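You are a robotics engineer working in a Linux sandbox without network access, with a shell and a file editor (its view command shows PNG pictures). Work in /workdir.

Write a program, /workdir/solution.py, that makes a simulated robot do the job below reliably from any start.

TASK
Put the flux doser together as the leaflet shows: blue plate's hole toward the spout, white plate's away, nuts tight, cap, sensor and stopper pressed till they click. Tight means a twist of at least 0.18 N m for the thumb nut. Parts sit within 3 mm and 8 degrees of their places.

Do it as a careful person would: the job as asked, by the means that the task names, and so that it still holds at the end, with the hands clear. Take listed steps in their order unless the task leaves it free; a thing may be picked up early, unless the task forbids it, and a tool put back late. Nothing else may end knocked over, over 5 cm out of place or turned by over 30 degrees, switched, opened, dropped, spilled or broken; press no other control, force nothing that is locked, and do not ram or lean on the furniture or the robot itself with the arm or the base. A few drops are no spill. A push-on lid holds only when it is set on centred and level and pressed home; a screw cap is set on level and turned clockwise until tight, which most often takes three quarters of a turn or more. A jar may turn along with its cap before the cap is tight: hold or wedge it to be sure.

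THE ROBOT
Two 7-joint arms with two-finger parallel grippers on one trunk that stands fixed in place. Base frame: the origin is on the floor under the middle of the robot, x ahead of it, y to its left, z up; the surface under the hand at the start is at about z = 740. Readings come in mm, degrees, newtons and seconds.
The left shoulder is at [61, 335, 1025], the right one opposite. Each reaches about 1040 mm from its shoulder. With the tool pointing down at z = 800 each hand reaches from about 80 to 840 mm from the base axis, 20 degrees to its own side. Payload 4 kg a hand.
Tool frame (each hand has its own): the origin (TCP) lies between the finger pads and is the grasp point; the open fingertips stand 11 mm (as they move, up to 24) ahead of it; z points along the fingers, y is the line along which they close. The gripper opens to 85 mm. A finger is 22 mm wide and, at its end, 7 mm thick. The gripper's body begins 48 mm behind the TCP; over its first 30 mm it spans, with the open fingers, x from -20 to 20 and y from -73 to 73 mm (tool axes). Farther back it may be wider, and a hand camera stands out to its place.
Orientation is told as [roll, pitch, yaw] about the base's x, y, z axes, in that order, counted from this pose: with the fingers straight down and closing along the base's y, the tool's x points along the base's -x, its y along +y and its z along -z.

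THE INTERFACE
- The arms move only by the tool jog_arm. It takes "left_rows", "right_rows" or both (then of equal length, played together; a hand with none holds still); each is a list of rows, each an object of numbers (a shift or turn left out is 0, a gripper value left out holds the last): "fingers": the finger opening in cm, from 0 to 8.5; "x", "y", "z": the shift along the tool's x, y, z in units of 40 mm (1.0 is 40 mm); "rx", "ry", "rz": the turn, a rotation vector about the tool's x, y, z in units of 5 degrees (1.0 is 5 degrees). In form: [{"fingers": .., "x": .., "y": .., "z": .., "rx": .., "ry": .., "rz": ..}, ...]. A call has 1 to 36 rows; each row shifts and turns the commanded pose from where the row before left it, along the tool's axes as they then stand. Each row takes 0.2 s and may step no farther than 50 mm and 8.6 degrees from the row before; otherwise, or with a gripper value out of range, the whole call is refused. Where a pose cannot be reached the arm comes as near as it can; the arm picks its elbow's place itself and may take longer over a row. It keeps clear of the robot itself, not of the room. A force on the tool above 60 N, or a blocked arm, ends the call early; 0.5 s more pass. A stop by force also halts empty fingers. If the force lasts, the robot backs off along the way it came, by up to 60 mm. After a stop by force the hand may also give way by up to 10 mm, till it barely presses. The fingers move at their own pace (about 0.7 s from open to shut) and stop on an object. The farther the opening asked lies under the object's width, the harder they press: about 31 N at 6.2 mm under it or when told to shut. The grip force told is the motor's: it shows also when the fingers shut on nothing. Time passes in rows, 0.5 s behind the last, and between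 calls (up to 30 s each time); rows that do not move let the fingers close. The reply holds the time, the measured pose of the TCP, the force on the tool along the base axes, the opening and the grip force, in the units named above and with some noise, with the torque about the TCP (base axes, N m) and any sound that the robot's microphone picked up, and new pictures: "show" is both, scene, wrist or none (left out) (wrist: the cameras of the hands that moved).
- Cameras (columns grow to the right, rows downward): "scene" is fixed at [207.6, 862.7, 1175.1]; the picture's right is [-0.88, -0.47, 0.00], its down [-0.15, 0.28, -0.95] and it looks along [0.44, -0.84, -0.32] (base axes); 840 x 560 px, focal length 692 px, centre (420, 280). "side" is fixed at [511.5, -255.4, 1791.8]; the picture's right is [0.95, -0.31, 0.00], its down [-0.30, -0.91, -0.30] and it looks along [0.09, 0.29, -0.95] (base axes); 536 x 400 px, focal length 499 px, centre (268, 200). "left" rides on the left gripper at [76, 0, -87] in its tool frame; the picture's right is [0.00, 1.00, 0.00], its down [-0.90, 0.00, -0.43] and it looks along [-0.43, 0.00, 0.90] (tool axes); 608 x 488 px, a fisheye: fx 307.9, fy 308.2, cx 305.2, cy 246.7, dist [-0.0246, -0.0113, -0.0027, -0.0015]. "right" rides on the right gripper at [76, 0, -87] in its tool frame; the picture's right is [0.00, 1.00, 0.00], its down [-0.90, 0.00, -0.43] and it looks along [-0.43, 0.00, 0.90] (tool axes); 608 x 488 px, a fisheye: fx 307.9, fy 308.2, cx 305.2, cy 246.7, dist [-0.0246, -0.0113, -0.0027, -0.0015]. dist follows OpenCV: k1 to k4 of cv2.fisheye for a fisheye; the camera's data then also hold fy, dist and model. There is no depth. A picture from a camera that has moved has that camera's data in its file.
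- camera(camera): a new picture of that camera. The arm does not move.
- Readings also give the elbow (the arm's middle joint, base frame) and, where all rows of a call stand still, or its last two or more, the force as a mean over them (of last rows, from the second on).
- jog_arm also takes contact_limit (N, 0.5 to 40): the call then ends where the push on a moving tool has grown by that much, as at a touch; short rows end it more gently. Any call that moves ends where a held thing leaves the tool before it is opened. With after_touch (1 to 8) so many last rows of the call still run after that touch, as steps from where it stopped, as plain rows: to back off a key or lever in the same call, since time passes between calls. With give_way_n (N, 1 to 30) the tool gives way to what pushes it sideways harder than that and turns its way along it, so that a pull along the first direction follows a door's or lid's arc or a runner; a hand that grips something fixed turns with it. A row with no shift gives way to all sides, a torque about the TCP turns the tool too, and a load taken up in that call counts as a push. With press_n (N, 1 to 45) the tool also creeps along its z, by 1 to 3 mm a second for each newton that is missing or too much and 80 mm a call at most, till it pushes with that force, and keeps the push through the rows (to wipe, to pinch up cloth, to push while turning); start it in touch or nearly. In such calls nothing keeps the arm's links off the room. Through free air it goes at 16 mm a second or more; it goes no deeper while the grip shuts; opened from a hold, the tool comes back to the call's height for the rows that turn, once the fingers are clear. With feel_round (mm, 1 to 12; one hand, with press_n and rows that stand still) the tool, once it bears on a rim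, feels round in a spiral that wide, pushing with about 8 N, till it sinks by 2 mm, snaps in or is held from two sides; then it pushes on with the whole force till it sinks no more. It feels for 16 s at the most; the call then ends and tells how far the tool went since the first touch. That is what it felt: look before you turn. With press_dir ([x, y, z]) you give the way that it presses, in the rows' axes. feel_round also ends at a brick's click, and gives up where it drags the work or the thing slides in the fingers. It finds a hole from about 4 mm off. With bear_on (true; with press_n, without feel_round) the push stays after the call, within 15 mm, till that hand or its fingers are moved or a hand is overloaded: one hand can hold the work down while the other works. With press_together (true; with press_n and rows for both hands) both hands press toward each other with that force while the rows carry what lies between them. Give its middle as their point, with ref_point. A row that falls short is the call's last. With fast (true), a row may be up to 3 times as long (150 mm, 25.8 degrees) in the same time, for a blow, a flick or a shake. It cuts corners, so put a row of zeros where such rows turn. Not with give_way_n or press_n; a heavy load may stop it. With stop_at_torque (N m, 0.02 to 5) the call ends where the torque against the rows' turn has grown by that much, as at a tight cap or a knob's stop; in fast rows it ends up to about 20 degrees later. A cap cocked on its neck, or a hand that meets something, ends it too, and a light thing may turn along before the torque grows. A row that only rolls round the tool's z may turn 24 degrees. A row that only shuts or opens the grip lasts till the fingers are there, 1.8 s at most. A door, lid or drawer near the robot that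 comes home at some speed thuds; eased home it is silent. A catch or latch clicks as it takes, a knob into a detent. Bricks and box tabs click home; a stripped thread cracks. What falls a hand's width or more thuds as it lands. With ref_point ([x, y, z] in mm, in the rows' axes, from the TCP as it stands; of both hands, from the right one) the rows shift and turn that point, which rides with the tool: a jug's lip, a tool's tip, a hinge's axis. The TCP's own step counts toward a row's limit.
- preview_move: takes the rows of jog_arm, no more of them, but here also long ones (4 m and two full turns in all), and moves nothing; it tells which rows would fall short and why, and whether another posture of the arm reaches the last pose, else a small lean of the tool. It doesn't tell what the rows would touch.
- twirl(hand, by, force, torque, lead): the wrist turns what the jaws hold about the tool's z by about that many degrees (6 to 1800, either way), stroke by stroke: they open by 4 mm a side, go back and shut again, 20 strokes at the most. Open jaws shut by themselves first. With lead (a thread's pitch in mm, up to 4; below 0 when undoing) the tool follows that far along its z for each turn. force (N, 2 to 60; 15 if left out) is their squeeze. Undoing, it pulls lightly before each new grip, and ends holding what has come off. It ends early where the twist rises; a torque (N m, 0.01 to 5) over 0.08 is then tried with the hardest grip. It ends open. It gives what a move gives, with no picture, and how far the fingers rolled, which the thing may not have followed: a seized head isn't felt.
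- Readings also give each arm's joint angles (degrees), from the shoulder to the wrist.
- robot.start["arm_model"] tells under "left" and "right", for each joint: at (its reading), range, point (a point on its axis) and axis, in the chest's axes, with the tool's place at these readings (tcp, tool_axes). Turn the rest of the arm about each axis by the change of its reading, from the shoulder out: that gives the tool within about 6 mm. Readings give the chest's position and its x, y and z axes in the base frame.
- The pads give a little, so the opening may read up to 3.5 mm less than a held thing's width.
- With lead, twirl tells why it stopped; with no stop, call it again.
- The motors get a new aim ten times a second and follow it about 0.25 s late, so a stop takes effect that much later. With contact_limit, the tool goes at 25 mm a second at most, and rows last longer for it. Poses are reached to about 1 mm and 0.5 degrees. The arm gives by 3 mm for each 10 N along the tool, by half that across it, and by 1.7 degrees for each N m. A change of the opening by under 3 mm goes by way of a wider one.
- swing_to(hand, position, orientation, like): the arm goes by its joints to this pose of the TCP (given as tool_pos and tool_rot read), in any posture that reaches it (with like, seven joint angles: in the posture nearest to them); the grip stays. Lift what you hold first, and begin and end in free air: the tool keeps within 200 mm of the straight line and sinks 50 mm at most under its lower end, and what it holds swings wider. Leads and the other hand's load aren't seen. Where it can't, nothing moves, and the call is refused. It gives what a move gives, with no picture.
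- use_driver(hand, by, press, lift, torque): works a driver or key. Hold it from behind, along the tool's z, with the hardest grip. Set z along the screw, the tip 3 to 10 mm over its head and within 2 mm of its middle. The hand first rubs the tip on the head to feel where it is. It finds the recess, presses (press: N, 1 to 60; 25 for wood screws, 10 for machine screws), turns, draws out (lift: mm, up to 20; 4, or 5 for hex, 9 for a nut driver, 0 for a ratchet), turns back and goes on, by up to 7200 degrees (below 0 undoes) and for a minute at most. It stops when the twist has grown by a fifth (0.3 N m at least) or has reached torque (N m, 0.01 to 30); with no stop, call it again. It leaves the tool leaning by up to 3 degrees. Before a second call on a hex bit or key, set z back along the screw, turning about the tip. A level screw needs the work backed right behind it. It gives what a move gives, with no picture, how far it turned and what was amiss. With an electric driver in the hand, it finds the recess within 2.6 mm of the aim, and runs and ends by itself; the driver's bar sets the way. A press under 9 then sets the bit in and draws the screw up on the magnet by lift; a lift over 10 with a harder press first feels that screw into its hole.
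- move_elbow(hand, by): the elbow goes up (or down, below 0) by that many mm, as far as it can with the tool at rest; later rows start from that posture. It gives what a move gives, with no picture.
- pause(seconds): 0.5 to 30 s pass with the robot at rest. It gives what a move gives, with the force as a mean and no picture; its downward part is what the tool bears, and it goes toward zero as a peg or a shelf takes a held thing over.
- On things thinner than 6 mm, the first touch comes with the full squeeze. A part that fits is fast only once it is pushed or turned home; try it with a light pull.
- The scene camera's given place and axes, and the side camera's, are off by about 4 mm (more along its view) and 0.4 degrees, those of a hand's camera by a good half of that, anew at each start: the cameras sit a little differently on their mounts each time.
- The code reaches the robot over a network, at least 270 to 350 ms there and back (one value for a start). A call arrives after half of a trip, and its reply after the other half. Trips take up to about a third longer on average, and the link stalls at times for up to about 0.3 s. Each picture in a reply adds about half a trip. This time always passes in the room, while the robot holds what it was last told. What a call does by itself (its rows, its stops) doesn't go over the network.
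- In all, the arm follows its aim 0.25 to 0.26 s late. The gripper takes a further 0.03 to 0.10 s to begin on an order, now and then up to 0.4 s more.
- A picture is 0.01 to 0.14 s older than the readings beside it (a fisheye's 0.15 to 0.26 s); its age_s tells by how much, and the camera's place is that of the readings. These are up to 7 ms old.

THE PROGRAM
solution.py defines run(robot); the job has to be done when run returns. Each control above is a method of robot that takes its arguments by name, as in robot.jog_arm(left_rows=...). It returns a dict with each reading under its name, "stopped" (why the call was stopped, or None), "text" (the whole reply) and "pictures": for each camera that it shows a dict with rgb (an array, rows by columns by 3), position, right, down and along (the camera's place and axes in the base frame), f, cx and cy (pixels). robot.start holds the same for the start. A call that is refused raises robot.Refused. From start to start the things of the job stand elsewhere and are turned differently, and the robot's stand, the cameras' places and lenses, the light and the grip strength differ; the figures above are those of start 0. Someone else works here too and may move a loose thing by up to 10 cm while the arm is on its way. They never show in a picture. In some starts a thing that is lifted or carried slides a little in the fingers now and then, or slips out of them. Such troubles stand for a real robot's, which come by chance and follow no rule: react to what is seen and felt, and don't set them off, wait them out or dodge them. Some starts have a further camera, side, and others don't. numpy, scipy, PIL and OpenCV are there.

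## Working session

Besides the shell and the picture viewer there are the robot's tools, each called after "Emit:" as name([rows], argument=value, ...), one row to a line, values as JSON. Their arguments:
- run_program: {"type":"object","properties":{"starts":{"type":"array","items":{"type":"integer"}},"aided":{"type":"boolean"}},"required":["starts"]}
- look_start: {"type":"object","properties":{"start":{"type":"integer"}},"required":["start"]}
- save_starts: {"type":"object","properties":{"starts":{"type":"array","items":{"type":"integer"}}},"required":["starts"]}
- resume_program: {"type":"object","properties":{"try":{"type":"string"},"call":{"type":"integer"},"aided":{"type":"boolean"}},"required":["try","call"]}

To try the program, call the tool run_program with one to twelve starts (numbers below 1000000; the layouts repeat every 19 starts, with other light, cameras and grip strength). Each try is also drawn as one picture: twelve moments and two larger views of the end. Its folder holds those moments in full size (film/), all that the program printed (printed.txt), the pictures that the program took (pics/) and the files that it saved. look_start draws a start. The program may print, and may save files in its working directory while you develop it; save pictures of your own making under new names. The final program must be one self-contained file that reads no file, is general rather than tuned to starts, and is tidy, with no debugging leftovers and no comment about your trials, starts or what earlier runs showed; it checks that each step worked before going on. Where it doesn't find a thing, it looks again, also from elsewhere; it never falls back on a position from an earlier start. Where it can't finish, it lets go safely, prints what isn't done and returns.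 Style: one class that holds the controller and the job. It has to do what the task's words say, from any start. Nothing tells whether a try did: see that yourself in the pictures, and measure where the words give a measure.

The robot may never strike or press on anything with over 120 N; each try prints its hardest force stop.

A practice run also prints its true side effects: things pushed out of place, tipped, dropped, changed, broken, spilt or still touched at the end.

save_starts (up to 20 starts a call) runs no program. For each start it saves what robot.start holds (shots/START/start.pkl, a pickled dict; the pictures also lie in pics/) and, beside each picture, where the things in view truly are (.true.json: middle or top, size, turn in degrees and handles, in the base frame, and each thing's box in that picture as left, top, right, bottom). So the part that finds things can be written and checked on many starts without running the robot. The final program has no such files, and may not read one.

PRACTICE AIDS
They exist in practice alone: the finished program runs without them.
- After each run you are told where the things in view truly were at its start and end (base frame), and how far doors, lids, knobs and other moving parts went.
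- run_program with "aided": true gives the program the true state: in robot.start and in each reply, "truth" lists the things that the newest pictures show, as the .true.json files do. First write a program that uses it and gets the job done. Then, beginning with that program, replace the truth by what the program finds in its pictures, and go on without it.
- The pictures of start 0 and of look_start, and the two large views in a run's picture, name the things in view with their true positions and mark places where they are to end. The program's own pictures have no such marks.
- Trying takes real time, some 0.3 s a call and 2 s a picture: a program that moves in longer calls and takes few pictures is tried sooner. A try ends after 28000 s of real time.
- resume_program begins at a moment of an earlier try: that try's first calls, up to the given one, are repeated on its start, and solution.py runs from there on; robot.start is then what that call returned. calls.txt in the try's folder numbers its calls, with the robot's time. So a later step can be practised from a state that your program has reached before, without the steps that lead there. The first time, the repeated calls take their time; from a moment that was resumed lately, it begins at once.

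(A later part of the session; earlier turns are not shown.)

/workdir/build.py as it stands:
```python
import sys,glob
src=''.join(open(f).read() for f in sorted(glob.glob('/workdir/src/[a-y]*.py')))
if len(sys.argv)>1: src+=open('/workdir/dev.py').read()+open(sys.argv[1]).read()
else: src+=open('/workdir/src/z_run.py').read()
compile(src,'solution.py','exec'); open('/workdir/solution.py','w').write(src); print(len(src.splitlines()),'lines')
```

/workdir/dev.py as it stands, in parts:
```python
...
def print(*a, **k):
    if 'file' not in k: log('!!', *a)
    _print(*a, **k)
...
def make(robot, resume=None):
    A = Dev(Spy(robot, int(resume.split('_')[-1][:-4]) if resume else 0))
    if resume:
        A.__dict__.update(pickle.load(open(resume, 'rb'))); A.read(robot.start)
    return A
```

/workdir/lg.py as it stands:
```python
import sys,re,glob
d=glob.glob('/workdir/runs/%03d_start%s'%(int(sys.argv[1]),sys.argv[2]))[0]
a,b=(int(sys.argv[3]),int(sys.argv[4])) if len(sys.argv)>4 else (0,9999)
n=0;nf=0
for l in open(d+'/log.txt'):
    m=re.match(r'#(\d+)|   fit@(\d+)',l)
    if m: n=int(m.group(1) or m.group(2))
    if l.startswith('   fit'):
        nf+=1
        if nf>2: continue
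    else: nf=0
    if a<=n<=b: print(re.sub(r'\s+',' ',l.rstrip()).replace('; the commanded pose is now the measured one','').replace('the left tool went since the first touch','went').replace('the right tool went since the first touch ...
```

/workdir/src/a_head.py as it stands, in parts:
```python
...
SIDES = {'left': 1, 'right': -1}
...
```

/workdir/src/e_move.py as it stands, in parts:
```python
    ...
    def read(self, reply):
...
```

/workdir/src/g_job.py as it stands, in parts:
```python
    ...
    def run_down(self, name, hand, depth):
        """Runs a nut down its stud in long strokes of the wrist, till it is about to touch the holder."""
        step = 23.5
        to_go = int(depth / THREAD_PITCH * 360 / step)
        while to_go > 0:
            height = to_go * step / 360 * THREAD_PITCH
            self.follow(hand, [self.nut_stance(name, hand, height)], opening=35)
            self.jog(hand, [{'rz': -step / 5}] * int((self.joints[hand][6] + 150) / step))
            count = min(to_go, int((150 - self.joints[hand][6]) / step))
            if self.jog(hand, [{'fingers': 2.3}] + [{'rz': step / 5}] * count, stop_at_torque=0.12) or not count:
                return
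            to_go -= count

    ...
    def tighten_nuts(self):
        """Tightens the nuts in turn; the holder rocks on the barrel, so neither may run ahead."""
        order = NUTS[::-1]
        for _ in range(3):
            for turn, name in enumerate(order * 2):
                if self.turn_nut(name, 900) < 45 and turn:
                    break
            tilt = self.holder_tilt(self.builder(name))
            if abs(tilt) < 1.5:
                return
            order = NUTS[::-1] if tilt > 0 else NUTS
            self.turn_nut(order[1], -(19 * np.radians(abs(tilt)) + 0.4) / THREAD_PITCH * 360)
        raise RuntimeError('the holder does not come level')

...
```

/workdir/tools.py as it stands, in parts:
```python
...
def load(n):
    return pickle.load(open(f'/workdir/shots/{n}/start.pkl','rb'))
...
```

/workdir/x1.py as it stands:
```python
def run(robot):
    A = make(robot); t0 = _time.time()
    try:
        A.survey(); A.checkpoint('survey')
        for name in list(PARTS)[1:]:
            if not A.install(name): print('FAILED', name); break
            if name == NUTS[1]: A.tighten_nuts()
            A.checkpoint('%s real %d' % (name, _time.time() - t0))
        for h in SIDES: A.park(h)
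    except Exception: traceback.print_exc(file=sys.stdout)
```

```bash
cd /workdir; python3 - <<'E'
def sub(f,a,b):
    s=open(f).read(); assert a in s,(f,a); open(f,'w').write(s.replace(a,b))
sub('src/g_job.py',"int((self.joints[hand][6] + 150) / step))","int((160 + SIDES[hand] * self.joints[hand][6]) / step))")
sub('src/g_job.py',"int((150 - self.joints[hand][6]) / step))","int((160 - SIDES[hand] * self.joints[hand][6]) / step))")
sub('src/g_job.py',"-(19 * np.radians(abs(tilt)) + 0.4)","-(12 * np.radians(abs(tilt)) + 0.6)")
sub('x1.py',"def run(robot):\n    A = make(robot);","def run(robot):\n    A = make(robot);")
from tools import *
print([(j['range']) for j in (lambda m:m['joints'] if 'joints' in m else m)(load(0)['arm_model']['right'])])
E
python3 build.py x1.py
```

```text
1110 lines
Traceback (most recent call last):
  File "<stdin>", line 8, in <module>
TypeError: string indices must be integers, not 'str'
```

```bash
cd /workdir; python3 - <<'E'
from tools import *
m=load(0)['arm_model']; print(type(m)); print(str(m)[:900])
E
```

```text
<class 'dict'>
{'left': {'at': [7.87, 18.49, -29.12, 74.1, 8.88, 89.62, 144.21], 'range': [[-175.0, 175.0], [-126.0, 126.0], [-175.0, 175.0], [2.0, 145.0], [-175.0, 175.0], [-117.0, 117.0], [-175.0, 175.0]], 'point': [[60.0, 330.0, -128.4], [60.7, 335.3, 0.0], [127.7, 332.5, 199.5], [190.1, 318.3, 400.0], [355.6, 191.3, 399.6], [441.4, 129.3, 398.9], [441.3, 129.1, 231.5]], 'axis': [[0.0, 0.0, -1.0], [0.1369, 0.9906, 0.0], [0.3142, -0.0434, 0.9484], [0.5767, 0.8023, -0.1543], [0.8114, -0.5845, -0.0067], [0.5845, 0.8114, 0.0], [0.0, 0.0, -1.0]], 'slides': [False, False, False, False, False, False, False], 'tcp': [441.3, 129.1, 89.4], 'tool_axes': [[-1.0, -0.0004, 0.0], [-0.0004, 1.0, 0.0], [0.0, 0.0, -1.0]]}, 'right': {'at':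 [-25.21, 29.8, -62.92, 79.95, 26.34, 85.86, 143.7], 'range': [[-175.0, 175.0], [-126.0, 126.0], [-175.0, 175.0], [2.0, 145.0], [-175.0, 175.0], [-117.0, 117.0], [-175.0, 175.0]], 'p
```

Emit:
run_program(starts=[39,41,42,43,44,45,46,48,49,50,51,52], aided=true)

```text
start 39: the program ran to its end; ended at 784 s after 286 calls; force stops 0; side effects: none; picture: runs/013_start39/film.png
truly, at the start (base frame, mm): doser drive middle [491.0, -133.0, 829.0], turned 59.0 degrees; outlet plate middle [404.0, 67.0, 745.0], turned 73.0 degrees; pocket wheel middle [490.0, 108.0, 746.0], turned 119.0 degrees; wheel housing middle [831.0, 229.0, 746.0], turned -60.0 degrees; inlet plate middle [701.0, 110.0, 748.0], turned -94.0 degrees; stirrer middle [541.0, 41.0, 748.0], turned -85.0 degrees; barrel middle [429.0, -436.0, 767.0], turned -17.0 degrees; bottle holder middle [695.0, -415.0, 747.0], turned -143.0 degrees; shaft cap middle [676.0, 214.0, 747.0], turned -99.0 degrees; thumb nut middle [633.0, -208.0, 748.0], turned 72.0 degrees; thumb nut middle [347.0, -253.0, 748.0], turned 59.0 degrees; level sensor middle [349.0, -329.0, 769.0], turned 59.0 degrees; dust stopper middle [592.0, 7.0, 755.0], turned -88.0 degrees; mask middle [533.0, 320.0, 748.0], turned -90.0 degrees; parts block middle [733.0, -265.0, 749.0], turned -90.0 degrees; mask middle [623.0, 315.0, 748.0], turned -90.0 degrees
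truly, at the end (base frame, mm): doser drive middle [496.0, -130.0, 829.0], turned 63.0 degrees; outlet plate middle [497.0, -130.0, 807.0], turned 63.0 degrees; pocket wheel middle [496.0, -130.0, 818.0], turned 63.0 degrees; wheel housing middle [496.0, -130.0, 818.0], turned -117.0 degrees; inlet plate middle [496.0, -131.0, 832.0], turned 63.0 degrees; stirrer middle [496.0, -130.0, 842.0], turned -118.0 degrees; barrel middle [495.0, -131.0, 862.0], turned 31.0 degrees; bottle holder middle [482.0, -123.0, 896.0], turned 63.0 degrees; shaft cap middle [496.0, -130.0, 858.0], turned -170.0 degrees; thumb nut middle [633.0, -208.0, 748.0], turned 72.0 degrees; thumb nut middle [517.0, -90.0, 914.0], turned -142.0 degrees; level sensor middle [349.0, -329.0, 769.0], turned 59.0 degrees; dust stopper middle [592.0, 7.0, 755.0], turned -88.0 degrees; mask middle [523.0, 405.0, 748.0], turned -90.0 degrees; mask middle [533.0, 320.0, 748.0], turned -90.0 degrees; mask middle [613.0, 400.0, 748.0], turned -90.0 degrees
Trouble: the first nut does not show on its seat.
Trouble: the first nut is nowhere to be seen.
Trouble: the first nut is nowhere to be seen.
Trouble: the first nut is not where it was.
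Trouble: the first nut is not where it was.
Trouble: the first nut is not where it was.
Trouble: the first nut is not where it was.
Trouble: the first nut is not where it was.
FAILED first nut

start 41: the program ran to its end; ended at 1261 s after 446 calls; force stops 0; side effects: none; picture: runs/013_start41/film.png
truly, at the start (base frame, mm): doser drive middle [613.0, 17.0, 829.0], turned -19.0 degrees; outlet plate middle [386.0, 114.0, 745.0], turned -168.0 degrees; pocket wheel middle [704.0, 370.0, 746.0], turned 129.0 degrees; wheel housing middle [693.0, 185.0, 746.0], turned -107.0 degrees; inlet plate middle [835.0, 305.0, 748.0], turned 69.0 degrees; stirrer middle [606.0, 211.0, 748.0], turned 35.0 degrees; barrel middle [448.0, -7.0, 767.0], turned 105.0 degrees; bottle holder middle [714.0, -355.0, 747.0], turned -109.0 degrees; shaft cap middle [750.0, -24.0, 747.0], turned 59.0 degrees; thumb nut middle [357.0, -177.0, 748.0], turned 159.0 degrees; thumb nut middle [578.0, -155.0, 748.0], turned -140.0 degrees; level sensor middle [531.0, -335.0, 769.0], turned 169.0 degrees; dust stopper middle [580.0, -101.0, 755.0], turned 132.0 degrees
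truly, at the end (base frame, mm): doser drive middle [613.0, 17.0, 829.0], turned -19.0 degrees; outlet plate middle [613.0, 18.0, 807.0], turned -19.0 degrees; pocket wheel middle [614.0, 17.0, 818.0], turned 71.0 degrees; wheel housing middle [613.0, 17.0, 818.0], turned 160.0 degrees; inlet plate middle [613.0, 16.0, 832.0], turned -19.0 degrees; stirrer middle [613.0, 17.0, 842.0], turned -19.0 degrees; barrel middle [613.0, 16.0, 862.0], turned 116.0 degrees; bottle holder middle [618.0, 31.0, 896.0], turned -20.0 degrees; shaft cap middle [613.0, 17.0, 858.0], turned 24.0 degrees; thumb nut middle [656.0, 2.0, 911.0], turned 167.0 degrees; thumb nut middle [571.0, 32.0, 911.0], turned 134.0 degrees; level sensor middle [537.0, -286.0, 749.0], turned 169.0 degrees; dust stopper middle [613.0, 17.0, 908.0], turned 143.0 degrees; mask middle [533.0, 420.0, 748.0], turned -90.0 degrees; mask middle [523.0, 505.0, 748.0], turned -90.0 degrees; mask middle [623.0, 415.0, 748.0], turned -90.0 degrees
Trouble: the sensor slipped out of the fingers.
Trouble: the sensor is nowhere to be seen.
Trouble: the sensor is nowhere to be seen.
Trouble: the sensor is nowhere to be seen.
Trouble: the sensor is nowhere to be seen.
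Trouble: the sensor is nowhere to be seen.
Trouble: the sensor is nowhere to be seen.
Trouble: the sensor is nowhere to be seen.
FAILED sensor

start 42: the program ran to its end; ended at 706 s after 210 calls; force stops 0; side effects: xd nut1 on the floor; picture: runs/013_start42/film.png
truly, at the start (base frame, mm): doser drive middle [438.0, 36.0, 829.0], turned -11.0 degrees; outlet plate middle [524.0, -98.0, 745.0], turned -15.0 degrees; pocket wheel middle [709.0, -74.0, 746.0], turned -179.0 degrees; wheel housing middle [645.0, 218.0, 746.0], turned -2.0 degrees; inlet plate middle [679.0, 67.0, 748.0], turned 101.0 degrees; stirrer middle [621.0, -80.0, 748.0], turned 5.0 degrees; barrel middle [409.0, -311.0, 767.0], turned -160.0 degrees; bottle holder middle [653.0, -396.0, 747.0], turned -158.0 degrees; shaft cap middle [456.0, 188.0, 747.0], turned 133.0 degrees; thumb nut middle [685.0, -142.0, 748.0], turned 88.0 degrees; thumb nut middle [598.0, -234.0, 748.0], turned -134.0 degrees; level sensor middle [741.0, -137.0, 769.0], turned -108.0 degrees; dust stopper middle [538.0, -225.0, 755.0], turned -136.0 degrees; parts block middle [733.0, -265.0, 749.0], turned -90.0 degrees; mask middle [533.0, 320.0, 748.0], turned -90.0 degrees; mask middle [623.0, 315.0, 748.0], turned -90.0 degrees
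truly, at the end (base frame, mm): doser drive middle [434.0, 33.0, 829.0], turned -13.0 degrees; outlet plate middle [435.0, 33.0, 807.0], turned -13.0 degrees; pocket wheel middle [434.0, 33.0, 818.0], turned -107.0 degrees; wheel housing middle [435.0, 33.0, 818.0], turned -13.0 degrees; inlet plate middle [434.0, 34.0, 832.0], turned -13.0 degrees; stirrer middle [435.0, 33.0, 842.0], turned -13.0 degrees; barrel middle [434.0, 34.0, 862.0], turned -141.0 degrees; bottle holder middle [438.0, 49.0, 896.0], turned -13.0 degrees; shaft cap middle [434.0, 33.0, 858.0], turned 112.0 degrees; thumb nut middle [685.0, -142.0, 748.0], turned 88.0 degrees; thumb nut middle [35.0, 628.0, 8.0], turned -166.0 degrees; level sensor middle [741.0, -137.0, 769.0], turned -108.0 degrees; dust stopper middle [538.0, -225.0, 755.0], turned -136.0 degrees; mask middle [523.0, 405.0, 748.0], turned -90.0 degrees; mask middle [533.0, 320.0, 748.0], turned -90.0 degrees; mask middle [613.0, 400.0, 748.0], turned -90.0 degrees
Trouble: the wheel does not go in.
Trouble: the housing does not go in.
Trouble: the first nut does not show on its seat.
Trouble: the first nut is not where it was.
Trouble: the first nut is out of reach.
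Trouble: the first nut is out of reach.
Trouble: the first nut is out of reach.
Trouble: the first nut is out of reach.
Trouble: the first nut is out of reach.
Trouble: the first nut is out of reach.
FAILED first nut

start 43: the program ran to its end; ended at 913 s after 240 calls; force stops 0; side effects: none; picture: runs/013_start43/film.png
truly, at the start (base frame, mm): doser drive middle [552.0, 27.0, 829.0], turned -159.0 degrees; outlet plate middle [375.0, 158.0, 745.0], turned -62.0 degrees; pocket wheel middle [629.0, 367.0, 746.0], turned -97.0 degrees; wheel housing middle [649.0, 267.0, 746.0], turned -48.0 degrees; inlet plate middle [813.0, 328.0, 748.0], turned 175.0 degrees; stirrer middle [411.0, 282.0, 748.0], turned 34.0 degrees; barrel middle [604.0, -261.0, 767.0], turned -123.0 degrees; bottle holder middle [734.0, -251.0, 747.0], turned -29.0 degrees; shaft cap middle [747.0, 218.0, 747.0], turned 47.0 degrees; thumb nut middle [455.0, -113.0, 748.0], turned 2.0 degrees; thumb nut middle [535.0, -305.0, 748.0], turned -76.0 degrees; level sensor middle [707.0, -28.0, 769.0], turned 37.0 degrees; dust stopper middle [739.0, 18.0, 755.0], turned -18.0 degrees
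truly, at the end (base frame, mm): doser drive middle [549.0, 29.0, 829.0], turned -162.0 degrees; outlet plate middle [550.0, 28.0, 807.0], turned -162.0 degrees; pocket wheel middle [549.0, 29.0, 818.0], turned -162.0 degrees; wheel housing middle [548.0, 29.0, 818.0], turned 18.0 degrees; inlet plate middle [550.0, 29.0, 832.0], turned -162.0 degrees; stirrer middle [549.0, 29.0, 842.0], turned 18.0 degrees; barrel middle [550.0, 29.0, 862.0], turned -105.0 degrees; bottle holder middle [554.0, 14.0, 896.0], turned -162.0 degrees; shaft cap middle [549.0, 29.0, 858.0], turned 51.0 degrees; thumb nut middle [506.0, 15.0, 911.0], turned -51.0 degrees; thumb nut middle [592.0, 42.0, 911.0], turned -116.0 degrees; level sensor middle [707.0, -28.0, 769.0], turned 37.0 degrees; dust stopper middle [739.0, 18.0, 755.0], turned -18.0 degrees; parts block middle [783.0, -115.0, 749.0], turned -90.0 degrees; flux doser leaflet middle [932.0, 45.0, 873.0], turned -90.0 degrees
Trouble: something is in the way at the housing.
Trouble: the barrel is not where it was.
Trouble: the second nut is not where it was.
Traceback (most recent call last):
  File "solution.py", line 1107, in run
    if name == NUTS[1]: A.tighten_nuts()
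                        ~~~~~~~~~~~~~~^^
  File "solution.py", line 980, in tighten_nuts
    raise RuntimeError('the holder does not come level')
RuntimeError: the holder does not come level

start 44: the program ran to its end; ended at 926 s after 316 calls; force stops 0; side effects: none; picture: runs/013_start44/film.png
truly, at the start (base frame, mm): doser drive middle [603.0, -67.0, 829.0], turned -90.0 degrees; outlet plate middle [618.0, 140.0, 745.0], turned 89.0 degrees; pocket wheel middle [387.0, 32.0, 746.0], turned -72.0 degrees; wheel housing middle [711.0, 101.0, 746.0], turned -66.0 degrees; inlet plate middle [467.0, 278.0, 748.0], turned 82.0 degrees; stirrer middle [751.0, 283.0, 748.0], turned 159.0 degrees; barrel middle [479.0, -108.0, 767.0], turned 63.0 degrees; bottle holder middle [765.0, -386.0, 747.0], turned 124.0 degrees; shaft cap middle [853.0, 256.0, 747.0], turned 36.0 degrees; thumb nut middle [755.0, -73.0, 748.0], turned -46.0 degrees; thumb nut middle [562.0, -199.0, 748.0], turned -66.0 degrees; level sensor middle [699.0, -134.0, 769.0], turned 119.0 degrees; dust stopper middle [723.0, -248.0, 755.0], turned -63.0 degrees; mask middle [583.0, 370.0, 748.0], turned -90.0 degrees; mask middle [673.0, 365.0, 748.0], turned -90.0 degrees; mask middle [573.0, 455.0, 748.0], turned -90.0 degrees
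truly, at the end (base frame, mm): doser drive middle [600.0, -64.0, 829.0], turned -88.0 degrees; outlet plate middle [601.0, -64.0, 807.0], turned -87.0 degrees; pocket wheel middle [600.0, -63.0, 818.0], turned -88.0 degrees; wheel housing middle [600.0, -64.0, 818.0], turned -87.0 degrees; inlet plate middle [601.0, -64.0, 832.0], turned -87.0 degrees; stirrer middle [600.0, -64.0, 842.0], turned 90.0 degrees; barrel middle [600.0, -64.0, 862.0], turned 96.0 degrees; bottle holder middle [615.0, -63.0, 896.0], turned -88.0 degrees; shaft cap middle [600.0, -64.0, 858.0], turned 52.0 degrees; thumb nut middle [602.0, -109.0, 913.0], turned -85.0 degrees; thumb nut middle [598.0, -19.0, 914.0], turned -156.0 degrees; level sensor middle [699.0, -134.0, 769.0], turned 119.0 degrees; dust stopper middle [723.0, -248.0, 755.0], turned -63.0 degrees; mask middle [573.0, 455.0, 748.0], turned -90.0 degrees; mask middle [583.0, 370.0, 748.0], turned -90.0 degrees; mask middle [663.0, 450.0, 748.0], turned -90.0 degrees
Trouble: the white plate is not where it was.
Trouble: the cap is not where it was.
Trouble: the barrel is not where it was.
Trouble: the second nut does not show on its seat.
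Trouble: the second nut is not where it was.
Trouble: the second nut is not where it was.
Trouble: the second nut is not where it was.
Trouble: the second nut is not where it was.
Trouble: the second nut is nowhere to be seen.
Trouble: the second nut is not where it was.
Trouble: the second nut is not where it was.
FAILED second nut

start 45: the program ran to its end; ended at 1017 s after 377 calls; force stops 0; side effects: none; picture: runs/013_start45/film.png
truly, at the start (base frame, mm): doser drive middle [548.0, 30.0, 829.0], turned 22.0 degrees; outlet plate middle [490.0, 359.0, 745.0], turned -153.0 degrees; pocket wheel middle [446.0, 214.0, 746.0], turned 155.0 degrees; wheel housing middle [682.0, 246.0, 746.0], turned -98.0 degrees; inlet plate middle [764.0, 243.0, 748.0], turned -84.0 degrees; stirrer middle [778.0, 376.0, 748.0], turned 10.0 degrees; barrel middle [605.0, -296.0, 767.0], turned -135.0 degrees; bottle holder middle [515.0, -191.0, 747.0], turned -7.0 degrees; shaft cap middle [596.0, 228.0, 747.0], turned 36.0 degrees; thumb nut middle [638.0, -142.0, 748.0], turned -64.0 degrees; thumb nut middle [481.0, -334.0, 748.0], turned -169.0 degrees; level sensor middle [695.0, -4.0, 769.0], turned 112.0 degrees; dust stopper middle [738.0, -289.0, 755.0], turned -152.0 degrees
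truly, at the end (base frame, mm): doser drive middle [542.0, 29.0, 829.0], turned 12.0 degrees; outlet plate middle [542.0, 29.0, 807.0], turned 12.0 degrees; pocket wheel middle [542.0, 29.0, 818.0], turned 102.0 degrees; wheel housing middle [541.0, 29.0, 818.0], turned 12.0 degrees; inlet plate middle [542.0, 29.0, 832.0], turned 12.0 degrees; stirrer middle [542.0, 29.0, 842.0], turned 12.0 degrees; barrel middle [542.0, 29.0, 862.0], turned -109.0 degrees; bottle holder middle [538.0, 44.0, 896.0], turned 11.0 degrees; shaft cap middle [542.0, 29.0, 858.0], turned 33.0 degrees; thumb nut middle [498.0, 20.0, 916.0], turned -89.0 degrees; thumb nut middle [586.0, 38.0, 912.0], turned -161.0 degrees; level sensor middle [695.0, -4.0, 769.0], turned 112.0 degrees; dust stopper middle [738.0, -289.0, 755.0], turned -152.0 degrees; mask middle [583.0, 470.0, 748.0], turned -90.0 degrees; mask middle [573.0, 555.0, 748.0], turned -90.0 degrees; mask middle [673.0, 465.0, 748.0], turned -90.0 degrees
Trouble: the barrel is not where it was.
Trouble: the holder is not where it was.
Trouble: the first nut is not where it was.
Trouble: the second nut is not where it was.
Trouble: the second nut does not show on its seat.
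Trouble: the second nut is nowhere to be seen.
Trouble: the second nut is nowhere to be seen.
Trouble: the second nut is nowhere to be seen.
Trouble: the second nut is nowhere to be seen.
Trouble: the second nut is nowhere to be seen.
Trouble: the second nut is nowhere to be seen.
FAILED second nut

start 46: the program ran to its end; ended at 872 s after 250 calls; force stops 0; side effects: none; picture: runs/013_start46/film.png
truly, at the start (base frame, mm): doser drive middle [536.0, 64.0, 829.0], turned 125.0 degrees; outlet plate middle [555.0, 221.0, 745.0], turned -2.0 degrees; pocket wheel middle [567.0, 351.0, 746.0], turned 24.0 degrees; wheel housing middle [663.0, 239.0, 746.0], turned -85.0 degrees; inlet plate middle [766.0, 140.0, 748.0], turned -90.0 degrees; stirrer middle [386.0, 305.0, 748.0], turned -176.0 degrees; barrel middle [487.0, -143.0, 767.0], turned -81.0 degrees; bottle holder middle [641.0, -108.0, 747.0], turned 175.0 degrees; shaft cap middle [851.0, 312.0, 747.0], turned -82.0 degrees; thumb nut middle [744.0, 29.0, 748.0], turned 142.0 degrees; thumb nut middle [603.0, -311.0, 748.0], turned -156.0 degrees; level sensor middle [693.0, 112.0, 769.0], turned 163.0 degrees; dust stopper middle [681.0, -23.0, 755.0], turned -179.0 degrees; mask middle [583.0, 470.0, 748.0], turned -90.0 degrees; mask middle [673.0, 465.0, 748.0], turned -90.0 degrees; mask middle [573.0, 555.0, 748.0], turned -90.0 degrees
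truly, at the end (base frame, mm): doser drive middle [537.0, 64.0, 829.0], turned 124.0 degrees; outlet plate middle [537.0, 65.0, 807.0], turned 124.0 degrees; wheel housing middle [537.0, 64.0, 818.0], turned -55.0 degrees; inlet plate middle [536.0, 64.0, 832.0], turned 124.0 degrees; stirrer middle [536.0, 64.0, 842.0], turned -146.0 degrees; barrel middle [535.0, 64.0, 862.0], turned -62.0 degrees; bottle holder middle [524.0, 56.0, 896.0], turned 124.0 degrees; shaft cap middle [537.0, 64.0, 858.0], turned -106.0 degrees; thumb nut middle [562.0, 27.0, 911.0], turned 28.0 degrees; thumb nut middle [511.0, 101.0, 912.0], turned -58.0 degrees; level sensor middle [502.0, 41.0, 921.0], turned 167.0 degrees; dust stopper middle [537.0, 64.0, 908.0], turned -114.0 degrees; mask middle [583.0, 470.0, 748.0], turned -90.0 degrees; mask middle [573.0, 555.0, 748.0], turned -90.0 degrees; mask middle [673.0, 465.0, 748.0], turned -90.0 degrees
Trouble: the wheel is not where it was.
Trouble: the stirrer is not where it was.
Trouble: the cap is not where it was.

start 48: the program ran to its end; ended at 856 s after 302 calls; force stops 0; side effects: none; picture: runs/013_start48/film.png
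truly, at the start (base frame, mm): doser drive middle [577.0, -102.0, 829.0], turned -87.0 degrees; outlet plate middle [452.0, 69.0, 745.0], turned 173.0 degrees; pocket wheel middle [468.0, 162.0, 746.0], turned 138.0 degrees; wheel housing middle [749.0, 241.0, 746.0], turned -16.0 degrees; inlet plate middle [632.0, 124.0, 748.0], turned 47.0 degrees; stirrer middle [721.0, -10.0, 748.0], turned 22.0 degrees; barrel middle [400.0, -320.0, 767.0], turned 2.0 degrees; bottle holder middle [585.0, -341.0, 747.0], turned -29.0 degrees; shaft cap middle [665.0, -204.0, 747.0], turned -174.0 degrees; thumb nut middle [451.0, -214.0, 748.0], turned 160.0 degrees; thumb nut middle [775.0, -357.0, 748.0], turned 117.0 degrees; level sensor middle [597.0, -227.0, 769.0], turned -39.0 degrees; dust stopper middle [690.0, -139.0, 755.0], turned -135.0 degrees; mask middle [533.0, 320.0, 748.0], turned -90.0 degrees
truly, at the end (base frame, mm): doser drive middle [571.0, -99.0, 829.0], turned -84.0 degrees; outlet plate middle [571.0, -98.0, 807.0], turned -84.0 degrees; pocket wheel middle [571.0, -99.0, 818.0], turned 96.0 degrees; wheel housing middle [571.0, -98.0, 818.0], turned 96.0 degrees; inlet plate middle [571.0, -99.0, 832.0], turned -84.0 degrees; stirrer middle [571.0, -98.0, 842.0], turned 7.0 degrees; barrel middle [572.0, -99.0, 862.0], turned 71.0 degrees; bottle holder middle [587.0, -97.0, 896.0], turned -85.0 degrees; shaft cap middle [571.0, -99.0, 858.0], turned -124.0 degrees; thumb nut middle [567.0, -54.0, 914.0], turned 156.0 degrees; thumb nut middle [575.0, -143.0, 913.0], turned -48.0 degrees; level sensor middle [597.0, -227.0, 769.0], turned -39.0 degrees; dust stopper middle [690.0, -139.0, 755.0], turned -135.0 degrees; mask middle [523.0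, 405.0, 748.0], turned -90.0 degrees; mask middle [533.0, 320.0, 748.0], turned -90.0 degrees; mask middle [613.0, 400.0, 748.0], turned -90.0 degrees
Trouble: the fingers missed the housing.
Trouble: the second nut does not show on its seat.
Trouble: the second nut is nowhere to be seen.
Trouble: the second nut is not where it was.
Trouble: the second nut is not where it was.
Trouble: the second nut is not where it was.
Trouble: the second nut is not where it was.
Trouble: the second nut is not where it was.
Trouble: the second nut is not where it was.
FAILED second nut

start 49: the program ran to its end; ended at 944 s after 344 calls; force stops 0; side effects: none; picture: runs/013_start49/film.png
truly, at the start (base frame, mm): doser drive middle [476.0, -199.0, 829.0], turned -170.0 degrees; outlet plate middle [465.0, 75.0, 745.0], turned 168.0 degrees; pocket wheel middle [607.0, 60.0, 746.0], turned 97.0 degrees; wheel housing middle [666.0, 178.0, 746.0], turned -50.0 degrees; inlet plate middle [654.0, -16.0, 748.0], turned -1.0 degrees; stirrer middle [514.0, 269.0, 748.0], turned -53.0 degrees; barrel middle [503.0, -423.0, 767.0], turned -151.0 degrees; bottle holder middle [435.0, -55.0, 747.0], turned -160.0 degrees; shaft cap middle [769.0, 260.0, 747.0], turned -120.0 degrees; thumb nut middle [610.0, -292.0, 748.0], turned -119.0 degrees; thumb nut middle [608.0, -196.0, 748.0], turned -63.0 degrees; level sensor middle [611.0, -102.0, 769.0], turned -26.0 degrees; dust stopper middle [810.0, -307.0, 755.0], turned -7.0 degrees
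truly, at the end (base frame, mm): doser drive middle [478.0, -195.0, 829.0], turned -174.0 degrees; outlet plate middle [478.0, -194.0, 807.0], turned -174.0 degrees; pocket wheel middle [478.0, -195.0, 818.0], turned 95.0 degrees; wheel housing middle [478.0, -194.0, 818.0], turned -174.0 degrees; inlet plate middle [477.0, -195.0, 832.0], turned -174.0 degrees; stirrer middle [478.0, -194.0, 842.0], turned -84.0 degrees; barrel middle [477.0, -195.0, 862.0], turned -115.0 degrees; bottle holder middle [479.0, -209.0, 896.0], turned -174.0 degrees; shaft cap middle [478.0, -195.0, 858.0], turned -142.0 degrees; thumb nut middle [433.0, -200.0, 914.0], turned 92.0 degrees; thumb nut middle [523.0, -189.0, 913.0], turned 135.0 degrees; level sensor middle [611.0, -102.0, 769.0], turned -26.0 degrees; dust stopper middle [810.0, -307.0, 755.0], turned -7.0 degrees; mask middle [523.0, 455.0, 748.0], turned -90.0 degrees; mask middle [533.0, 370.0, 748.0], turned -90.0 degrees; mask middle [613.0, 450.0, 748.0], turned -90.0 degrees
Trouble: the second nut does not show on its seat.
Trouble: the second nut is nowhere to be seen.
Trouble: the second nut is nowhere to be seen.
Trouble: the second nut is nowhere to be seen.
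Trouble: the second nut is not where it was.
Trouble: the second nut is not where it was.
Trouble: the second nut is not where it was.
Trouble: the second nut is not where it was.
FAILED second nut

start 50: the program ran to its end; ended at 871 s after 268 calls; force stops 0; side effects: none; picture: runs/013_start50/film.png
truly, at the start (base frame, mm): doser drive middle [542.0, 69.0, 829.0], turned -177.0 degrees; outlet plate middle [530.0, 215.0, 745.0], turned 56.0 degrees; pocket wheel middle [840.0, 283.0, 746.0], turned -128.0 degrees; wheel housing middle [686.0, 167.0, 746.0], turned 76.0 degrees; inlet plate middle [773.0, 131.0, 748.0], turned -88.0 degrees; stirrer middle [703.0, -87.0, 748.0], turned -118.0 degrees; barrel middle [489.0, -123.0, 767.0], turned -81.0 degrees; bottle holder middle [530.0, -341.0, 747.0], turned 115.0 degrees; shaft cap middle [748.0, 292.0, 747.0], turned -13.0 degrees; thumb nut middle [634.0, -168.0, 748.0], turned -121.0 degrees; thumb nut middle [836.0, -364.0, 748.0], turned 50.0 degrees; level sensor middle [570.0, -20.0, 769.0], turned 152.0 degrees; dust stopper middle [654.0, -262.0, 755.0], turned 89.0 degrees; mask middle [583.0, 370.0, 748.0], turned -90.0 degrees
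truly, at the end (base frame, mm): doser drive middle [542.0, 69.0, 829.0], turned -177.0 degrees; outlet plate middle [542.0, 68.0, 807.0], turned -178.0 degrees; pocket wheel middle [542.0, 68.0, 818.0], turned -178.0 degrees; wheel housing middle [542.0, 68.0, 818.0], turned -178.0 degrees; inlet plate middle [543.0, 69.0, 832.0], turned -177.0 degrees; stirrer middle [542.0, 69.0, 842.0], turned -88.0 degrees; barrel middle [542.0, 70.0, 862.0], turned -64.0 degrees; bottle holder middle [543.0, 53.0, 896.0], turned -178.0 degrees; shaft cap middle [542.0, 69.0, 858.0], turned -26.0 degrees; thumb nut middle [587.0, 71.0, 911.0], turned 167.0 degrees; thumb nut middle [497.0, 67.0, 911.0], turned 94.0 degrees; level sensor middle [544.0, 27.0, 920.0], turned 35.0 degrees; dust stopper middle [542.0, 69.0, 908.0], turned 121.0 degrees; mask middle [573.0, 455.0, 748.0], turned -90.0 degrees; mask middle [583.0, 370.0, 748.0], turned -90.0 degrees; mask middle [663.0, 450.0, 748.0], turned -90.0 degrees
Trouble: the white plate slipped out of the fingers.
Trouble: the fingers missed the cap.

start 51: the program ran to its end; ended at 963 s after 276 calls; force stops 0; side effects: none; picture: runs/013_start51/film.png
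truly, at the start (base frame, mm): doser drive middle [635.0, -42.0, 829.0], turned -87.0 degrees; outlet plate middle [429.0, 203.0, 745.0], turned 77.0 degrees; pocket wheel middle [522.0, 19.0, 746.0], turned -79.0 degrees; wheel housing middle [632.0, 149.0, 746.0], turned -144.0 degrees; inlet plate middle [765.0, 147.0, 748.0], turned -90.0 degrees; stirrer middle [624.0, 254.0, 748.0], turned 29.0 degrees; barrel middle [750.0, -389.0, 767.0], turned -41.0 degrees; bottle holder middle [620.0, -261.0, 747.0], turned 85.0 degrees; shaft cap middle [890.0, 294.0, 747.0], turned 131.0 degrees; thumb nut middle [448.0, -366.0, 748.0], turned 19.0 degrees; thumb nut middle [604.0, -390.0, 748.0], turned -5.0 degrees; level sensor middle [782.0, -48.0, 769.0], turned -94.0 degrees; dust stopper middle [713.0, -255.0, 755.0], turned 34.0 degrees
truly, at the end (base frame, mm): doser drive middle [635.0, -41.0, 829.0], turned -87.0 degrees; outlet plate middle [635.0, -41.0, 807.0], turned -87.0 degrees; pocket wheel middle [635.0, -42.0, 818.0], turned -87.0 degrees; wheel housing middle [634.0, -42.0, 818.0], turned -87.0 degrees; inlet plate middle [634.0, -42.0, 832.0], turned -87.0 degrees; stirrer middle [634.0, -42.0, 842.0], turned 4.0 degrees; barrel middle [633.0, -42.0, 862.0], turned 23.0 degrees; bottle holder middle [650.0, -40.0, 896.0], turned -87.0 degrees; shaft cap middle [635.0, -41.0, 858.0], turned 149.0 degrees; thumb nut middle [632.0, 3.0, 911.0], turned -41.0 degrees; thumb nut middle [637.0, -86.0, 911.0], turned 13.0 degrees; level sensor middle [782.0, -48.0, 769.0], turned -94.0 degrees; dust stopper middle [634.0, -41.0, 908.0], turned 97.0 degrees; mask middle [573.0, 455.0, 748.0], turned -90.0 degrees; mask middle [583.0, 370.0, 748.0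], turned -90.0 degrees; mask middle [663.0, 450.0, 748.0], turned -90.0 degrees
Trouble: something is in the way at the sensor.
Trouble: the sensor is not where it was.
Trouble: the sensor is not where it was.
Trouble: the sensor is not where it was.
Trouble: the sensor is not where it was.
Trouble: the sensor is not where it was.
Trouble: the sensor is not where it was.
Trouble: the sensor is not where it was.
FAILED sensor

start 52: the program ran to its end; ended at 1005 s after 303 calls; force stops 0; side effects: none; picture: runs/013_start52/film.png
truly, at the start (base frame, mm): doser drive middle [665.0, 87.0, 829.0], turned -82.0 degrees; outlet plate middle [631.0, 349.0, 745.0], turned 106.0 degrees; pocket wheel middle [415.0, 123.0, 746.0], turned 11.0 degrees; wheel housing middle [806.0, 120.0, 746.0], turned -46.0 degrees; inlet plate middle [875.0, 407.0, 748.0], turned -85.0 degrees; stirrer middle [751.0, 337.0, 748.0], turned -123.0 degrees; barrel middle [582.0, -68.0, 767.0], turned 131.0 degrees; bottle holder middle [719.0, -148.0, 747.0], turned -13.0 degrees; shaft cap middle [716.0, 463.0, 747.0], turned 105.0 degrees; thumb nut middle [425.0, -67.0, 748.0], turned -146.0 degrees; thumb nut middle [536.0, 102.0, 748.0], turned -175.0 degrees; level sensor middle [655.0, 234.0, 769.0], turned -90.0 degrees; dust stopper middle [768.0, -286.0, 755.0], turned -21.0 degrees; mask middle [633.0, 520.0, 748.0], turned -90.0 degrees
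truly, at the end (base frame, mm): doser drive middle [665.0, 87.0, 829.0], turned -82.0 degrees; outlet plate middle [664.0, 87.0, 807.0], turned -82.0 degrees; pocket wheel middle [665.0, 87.0, 818.0], turned 8.0 degrees; wheel housing middle [666.0, 86.0, 818.0], turned 98.0 degrees; inlet plate middle [665.0, 88.0, 832.0], turned -82.0 degrees; stirrer middle [665.0, 87.0, 842.0], turned -172.0 degrees; barrel middle [665.0, 88.0, 862.0], turned 123.0 degrees; bottle holder middle [680.0, 89.0, 896.0], turned -82.0 degrees; shaft cap middle [665.0, 87.0, 858.0], turned -22.0 degrees; thumb nut middle [659.0, 131.0, 911.0], turned 142.0 degrees; thumb nut middle [671.0, 42.0, 911.0], turned -151.0 degrees; level sensor middle [706.0, 93.0, 920.0], turned -97.0 degrees; dust stopper middle [665.0, 87.0, 908.0], turned -28.0 degrees; mask middle [633.0, 520.0, 748.0], turned -90.0 degrees
Trouble: the fingers missed the wheel.
Trouble: the fingers missed the white plate.
Trouble: the fingers missed the white plate.
Trouble: the fingers missed the white plate.
Trouble: the fingers missed the white plate.
Trouble: the fingers missed the white plate.
Trouble: the sensor is not where it was.
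```

```bash
cd /workdir
n=$(grep -B3 "pick first nut" runs/013_start39/log.txt | grep -m1 CHECK | awk '{print $NF}'); python3 lg.py 13 39 $((n+4)) $((n+40)); grep -h "TRUE" runs/013_start39/log.txt | cut -c1-150 | head -30
```

```text
#140 400 jog r rows=1 346.7 -251.0 769.2 / 0.0 -0.2 -164.6 w25.0
#141 404 jog r rows=14 512.1 -94.0 962.6 / 0.3 -0.2 -150.3 w25.0
 fit@142 3 [ 0.08 0.05 -0.15 -0. 0. -0. ] 0.6
 fit@142 3 [ 0.35 -0. -0.69 -0.01 0.38 -0. ] 0.63
 before TRUE first nut off [-0.1 0.1 -0.8] tilt 1 | after nut off [-0.1 0.2 -0.7] tilt 1 own tilt 0.3
 fit@142 46 [-0.38 0.14 0. 0. 0. -0.04] 0.6
 home [ 514.28 -94.21 932.35 0. -0.2 -150.23] held [-0.12 -0.05 29.35 0. -0.2 0.4 ]
#143 408 jog r rows=9 imit=7 516.2 -94.3 945.1 / -0.2 -0.2 -150.3 w25.0 TOUCH 7
#144 411 jog r rows=3 ss_n=10 ound=3 514.8 -94.2 938.5 / -0.1 0.1 -150.2 w25.0 went: [-1.4, -0.1, -6.4] | stopped in row 3 (right hand): it sank and bears again, or is held from two sides
#145 413 jog r rows=4 514.9 -94.3 936.5 / -0.1 0.1 -150.2 w35.2
#146 416 jog r rows=6 514.4 -94.4 936.6 / 0.0 0.2 -9.2 w35.2
#147 420 jog r rows=12 rque=0.12 514.5 -95.1 935.4 / 0.0 0.2 92.1 F -0.5 -4.3 -0.3 T -0.1 0.01 0.05 w25.7
#148 423 jog r rows=4 515.2 -93.1 938.6 / 0.1 -0.3 92.2 w34.8
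#149 427 jog r rows=10 514.9 -93.0 938.8 / 0.2 0.2 -32.7 w34.8
#150 431 jog r rows=11 rque=0.12 514.4 -95.4 938.3 / 0.0 0.0 91.9 F -5.3 -6.7 0.1 T -0.15 0.04 0.01 w25.8
#151 434 jog r rows=4 515.2 -92.6 935.4 / -0.1 -0.3 92.2 w35.4
#152 437 jog r rows=9 515.4 -92.3 934.9 / 0.0 0.3 -56.0 w35.4
#153 442 jog r rows=10 rque=0.12 514.6 -96.0 934.1 / -0.1 0.3 91.9 F -3.1 -9.2 -1.6 T -0.17 0.05 -0.01 w25.6
#154 444 jog r rows=4 514.1 -90.0 936.6 / 0.1 -0.4 92.3 w34.7
#155 448 jog r rows=9 515.1 -90.0 936.5 / 0.2 0.4 -56.4 w34.7
#156 452 jog r rows=10 rque=0.12 515.3 -94.6 936.7 / -0.2 0.0 91.7 F -1.8 -8.4 -0.1 T -0.17 -0.02 0.02 w25.4
#157 455 jog r rows=4 514.5 -89.1 933.9 / 0.5 -0.6 92.4 w34.7
#158 459 jog r rows=9 513.8 -87.9 934.1 / -0.3 0.6 -56.3 w34.7
#159 464 jog r rows=10 rque=0.12 516.1 -87.0 934.9 / -0.3 -0.5 92.2 F 3.7 1.1 1.2 T 0.02 -0.07 0.0 w25.7
#160 465 jog r rows=4 512.3 -95.6 932.1 / 0.5 0.0 92.2 w34.7
#161 469 jog r rows=9 512.9 -96.6 933.9 / 0.0 0.0 -56.2 w35.0
#162 474 jog r rows=10 rque=0.12 515.1 -90.7 933.3 / 0.1 -0.5 93.0 F 10.6 9.7 0.2 T 0.15 -0.2 0.03 w25.3
#163 476 jog r rows=4 511.3 -98.8 932.4 / 0.7 0.3 92.2 w35.7
#164 480 jog r rows=9 514.8 -100.0 933.5 / -0.2 -0.2 -56.2 F 4.2 0.7 0.2 T 0.05 -0.09 -0.05 w36.2
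#165 484 jog r rows=10 rque=0.12 509.9 -89.8 934.0 / -0.3 -0.6 173.5 w25.2 stopped in row 7 (right hand): the torque grew by the amount asked
#166 486 jog r rows=4 509.7 -90.3 959.1 / -0.3 -0.5 172.7 w35.8
 fit@167 3 [-0.01 0.01 0.01 0. 0. -0. ] 0.09
 seated False TRUE first nut off [2.5 4. 2.6] tilt 0
!! Trouble: the first nut does not show on its seat.
#168 492 jog r rows=22 515.3 -94.1 964.9 / 0.0 0.0 -61.8 w85.6
 fit@169 3 [-0.35 1.47 0. 0. 0. 0. ] 0.24
 fit@169 3 [-0.75 -0.03 0. 0. 0. 0. ] 0.18
#170 500 jog r rows=29 514.6 -93.6 964.2 / 0.0 -0.3 117.9 w85.6
 fit@171 3 [-1.12 0.26 0. 0. 0. 0. ] 0.16
#172 509 jog r rows=31 381.9 -399.1 1081.5 / 0.1 -0.4 -44.9 w85.6
#173 512 jog l rows=8 431.3 340.9 984.0 / 0.0 -0.1 34.9 w85.1
#175 515 jog l rows=10 620.4 371.6 985.8 / 0.0 -0.1 34.9 w85.1
   before TRUE blue plate off [-0.4 -1.2 -0.4] tilt 0 | after late off [-0.2 -0.8 -0.1] tilt 0 own tilt 0.1
   seated True TRUE blue plate off [ 0.4 -0.2 -0.2] tilt 0
   before TRUE wheel off [-0.4 -0.2  0.6] tilt 0 | after heel off [ 0.4 -0.4  0.7] tilt 0 own tilt 0.2
   seated True TRUE wheel off [-0.6 -0.2 -0.2] tilt 0
   before TRUE housing off [-0.  -1.2  0.2] tilt 0 | after sing off [-0.1 -0.8  0.2] tilt 0 own tilt 0.3
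   before TRUE housing off [-0.8 -0.2  0.2] tilt 0 | after sing off [-0.6 -0.2  0.5] tilt 0 own tilt 0.2
   seated True TRUE housing off [-0.6 -0.2 -0.2] tilt 0
   before TRUE white plate off [-0.1 -0.1 -0.4] tilt 0 | after late off [-0.  -1.5 -0.4] tilt 0 own tilt 0.4
   seated True TRUE white plate off [ 0.4 -1.2  0. ] tilt 0
   before TRUE stirrer off [-0.5  0.   0.6] tilt 1 | after rrer off [ 0.5 -0.2  0.6] tilt 1 own tilt 0.5
   seated True TRUE stirrer off [ 0.4 -0.2  0. ] tilt 0
   before TRUE cap off [ 0.2 -0.2  0.9] tilt 0 | after  cap off [ 0.4 -0.8  0.8] tilt 0 own tilt 0.2
   seated True TRUE cap off [-0.6 -0.2  0.8] tilt 0
   before TRUE barrel off [0.2 0.3 0.5] tilt 0 | after rrel off [-0.2  0.3  0.5] tilt 0 own tilt 0.1
   seated True TRUE barrel off [-0.6 -1.2  0.5] tilt 0
   before TRUE holder off [0.2 0.1 0. ] tilt 0 | after lder off [-0.1 -0.5 -0. ] tilt 0 own tilt 0.1
   seated True TRUE holder off [-0.2 -0.1  0.1] tilt 0
   before TRUE first nut off [-0.1  0.1 -0.8] tilt 1 | after  nut off [-0.1  0.2 -0.7] tilt 1 own tilt 0.3
   seated False TRUE first nut off [2.5 4.  2.6] tilt 0
```

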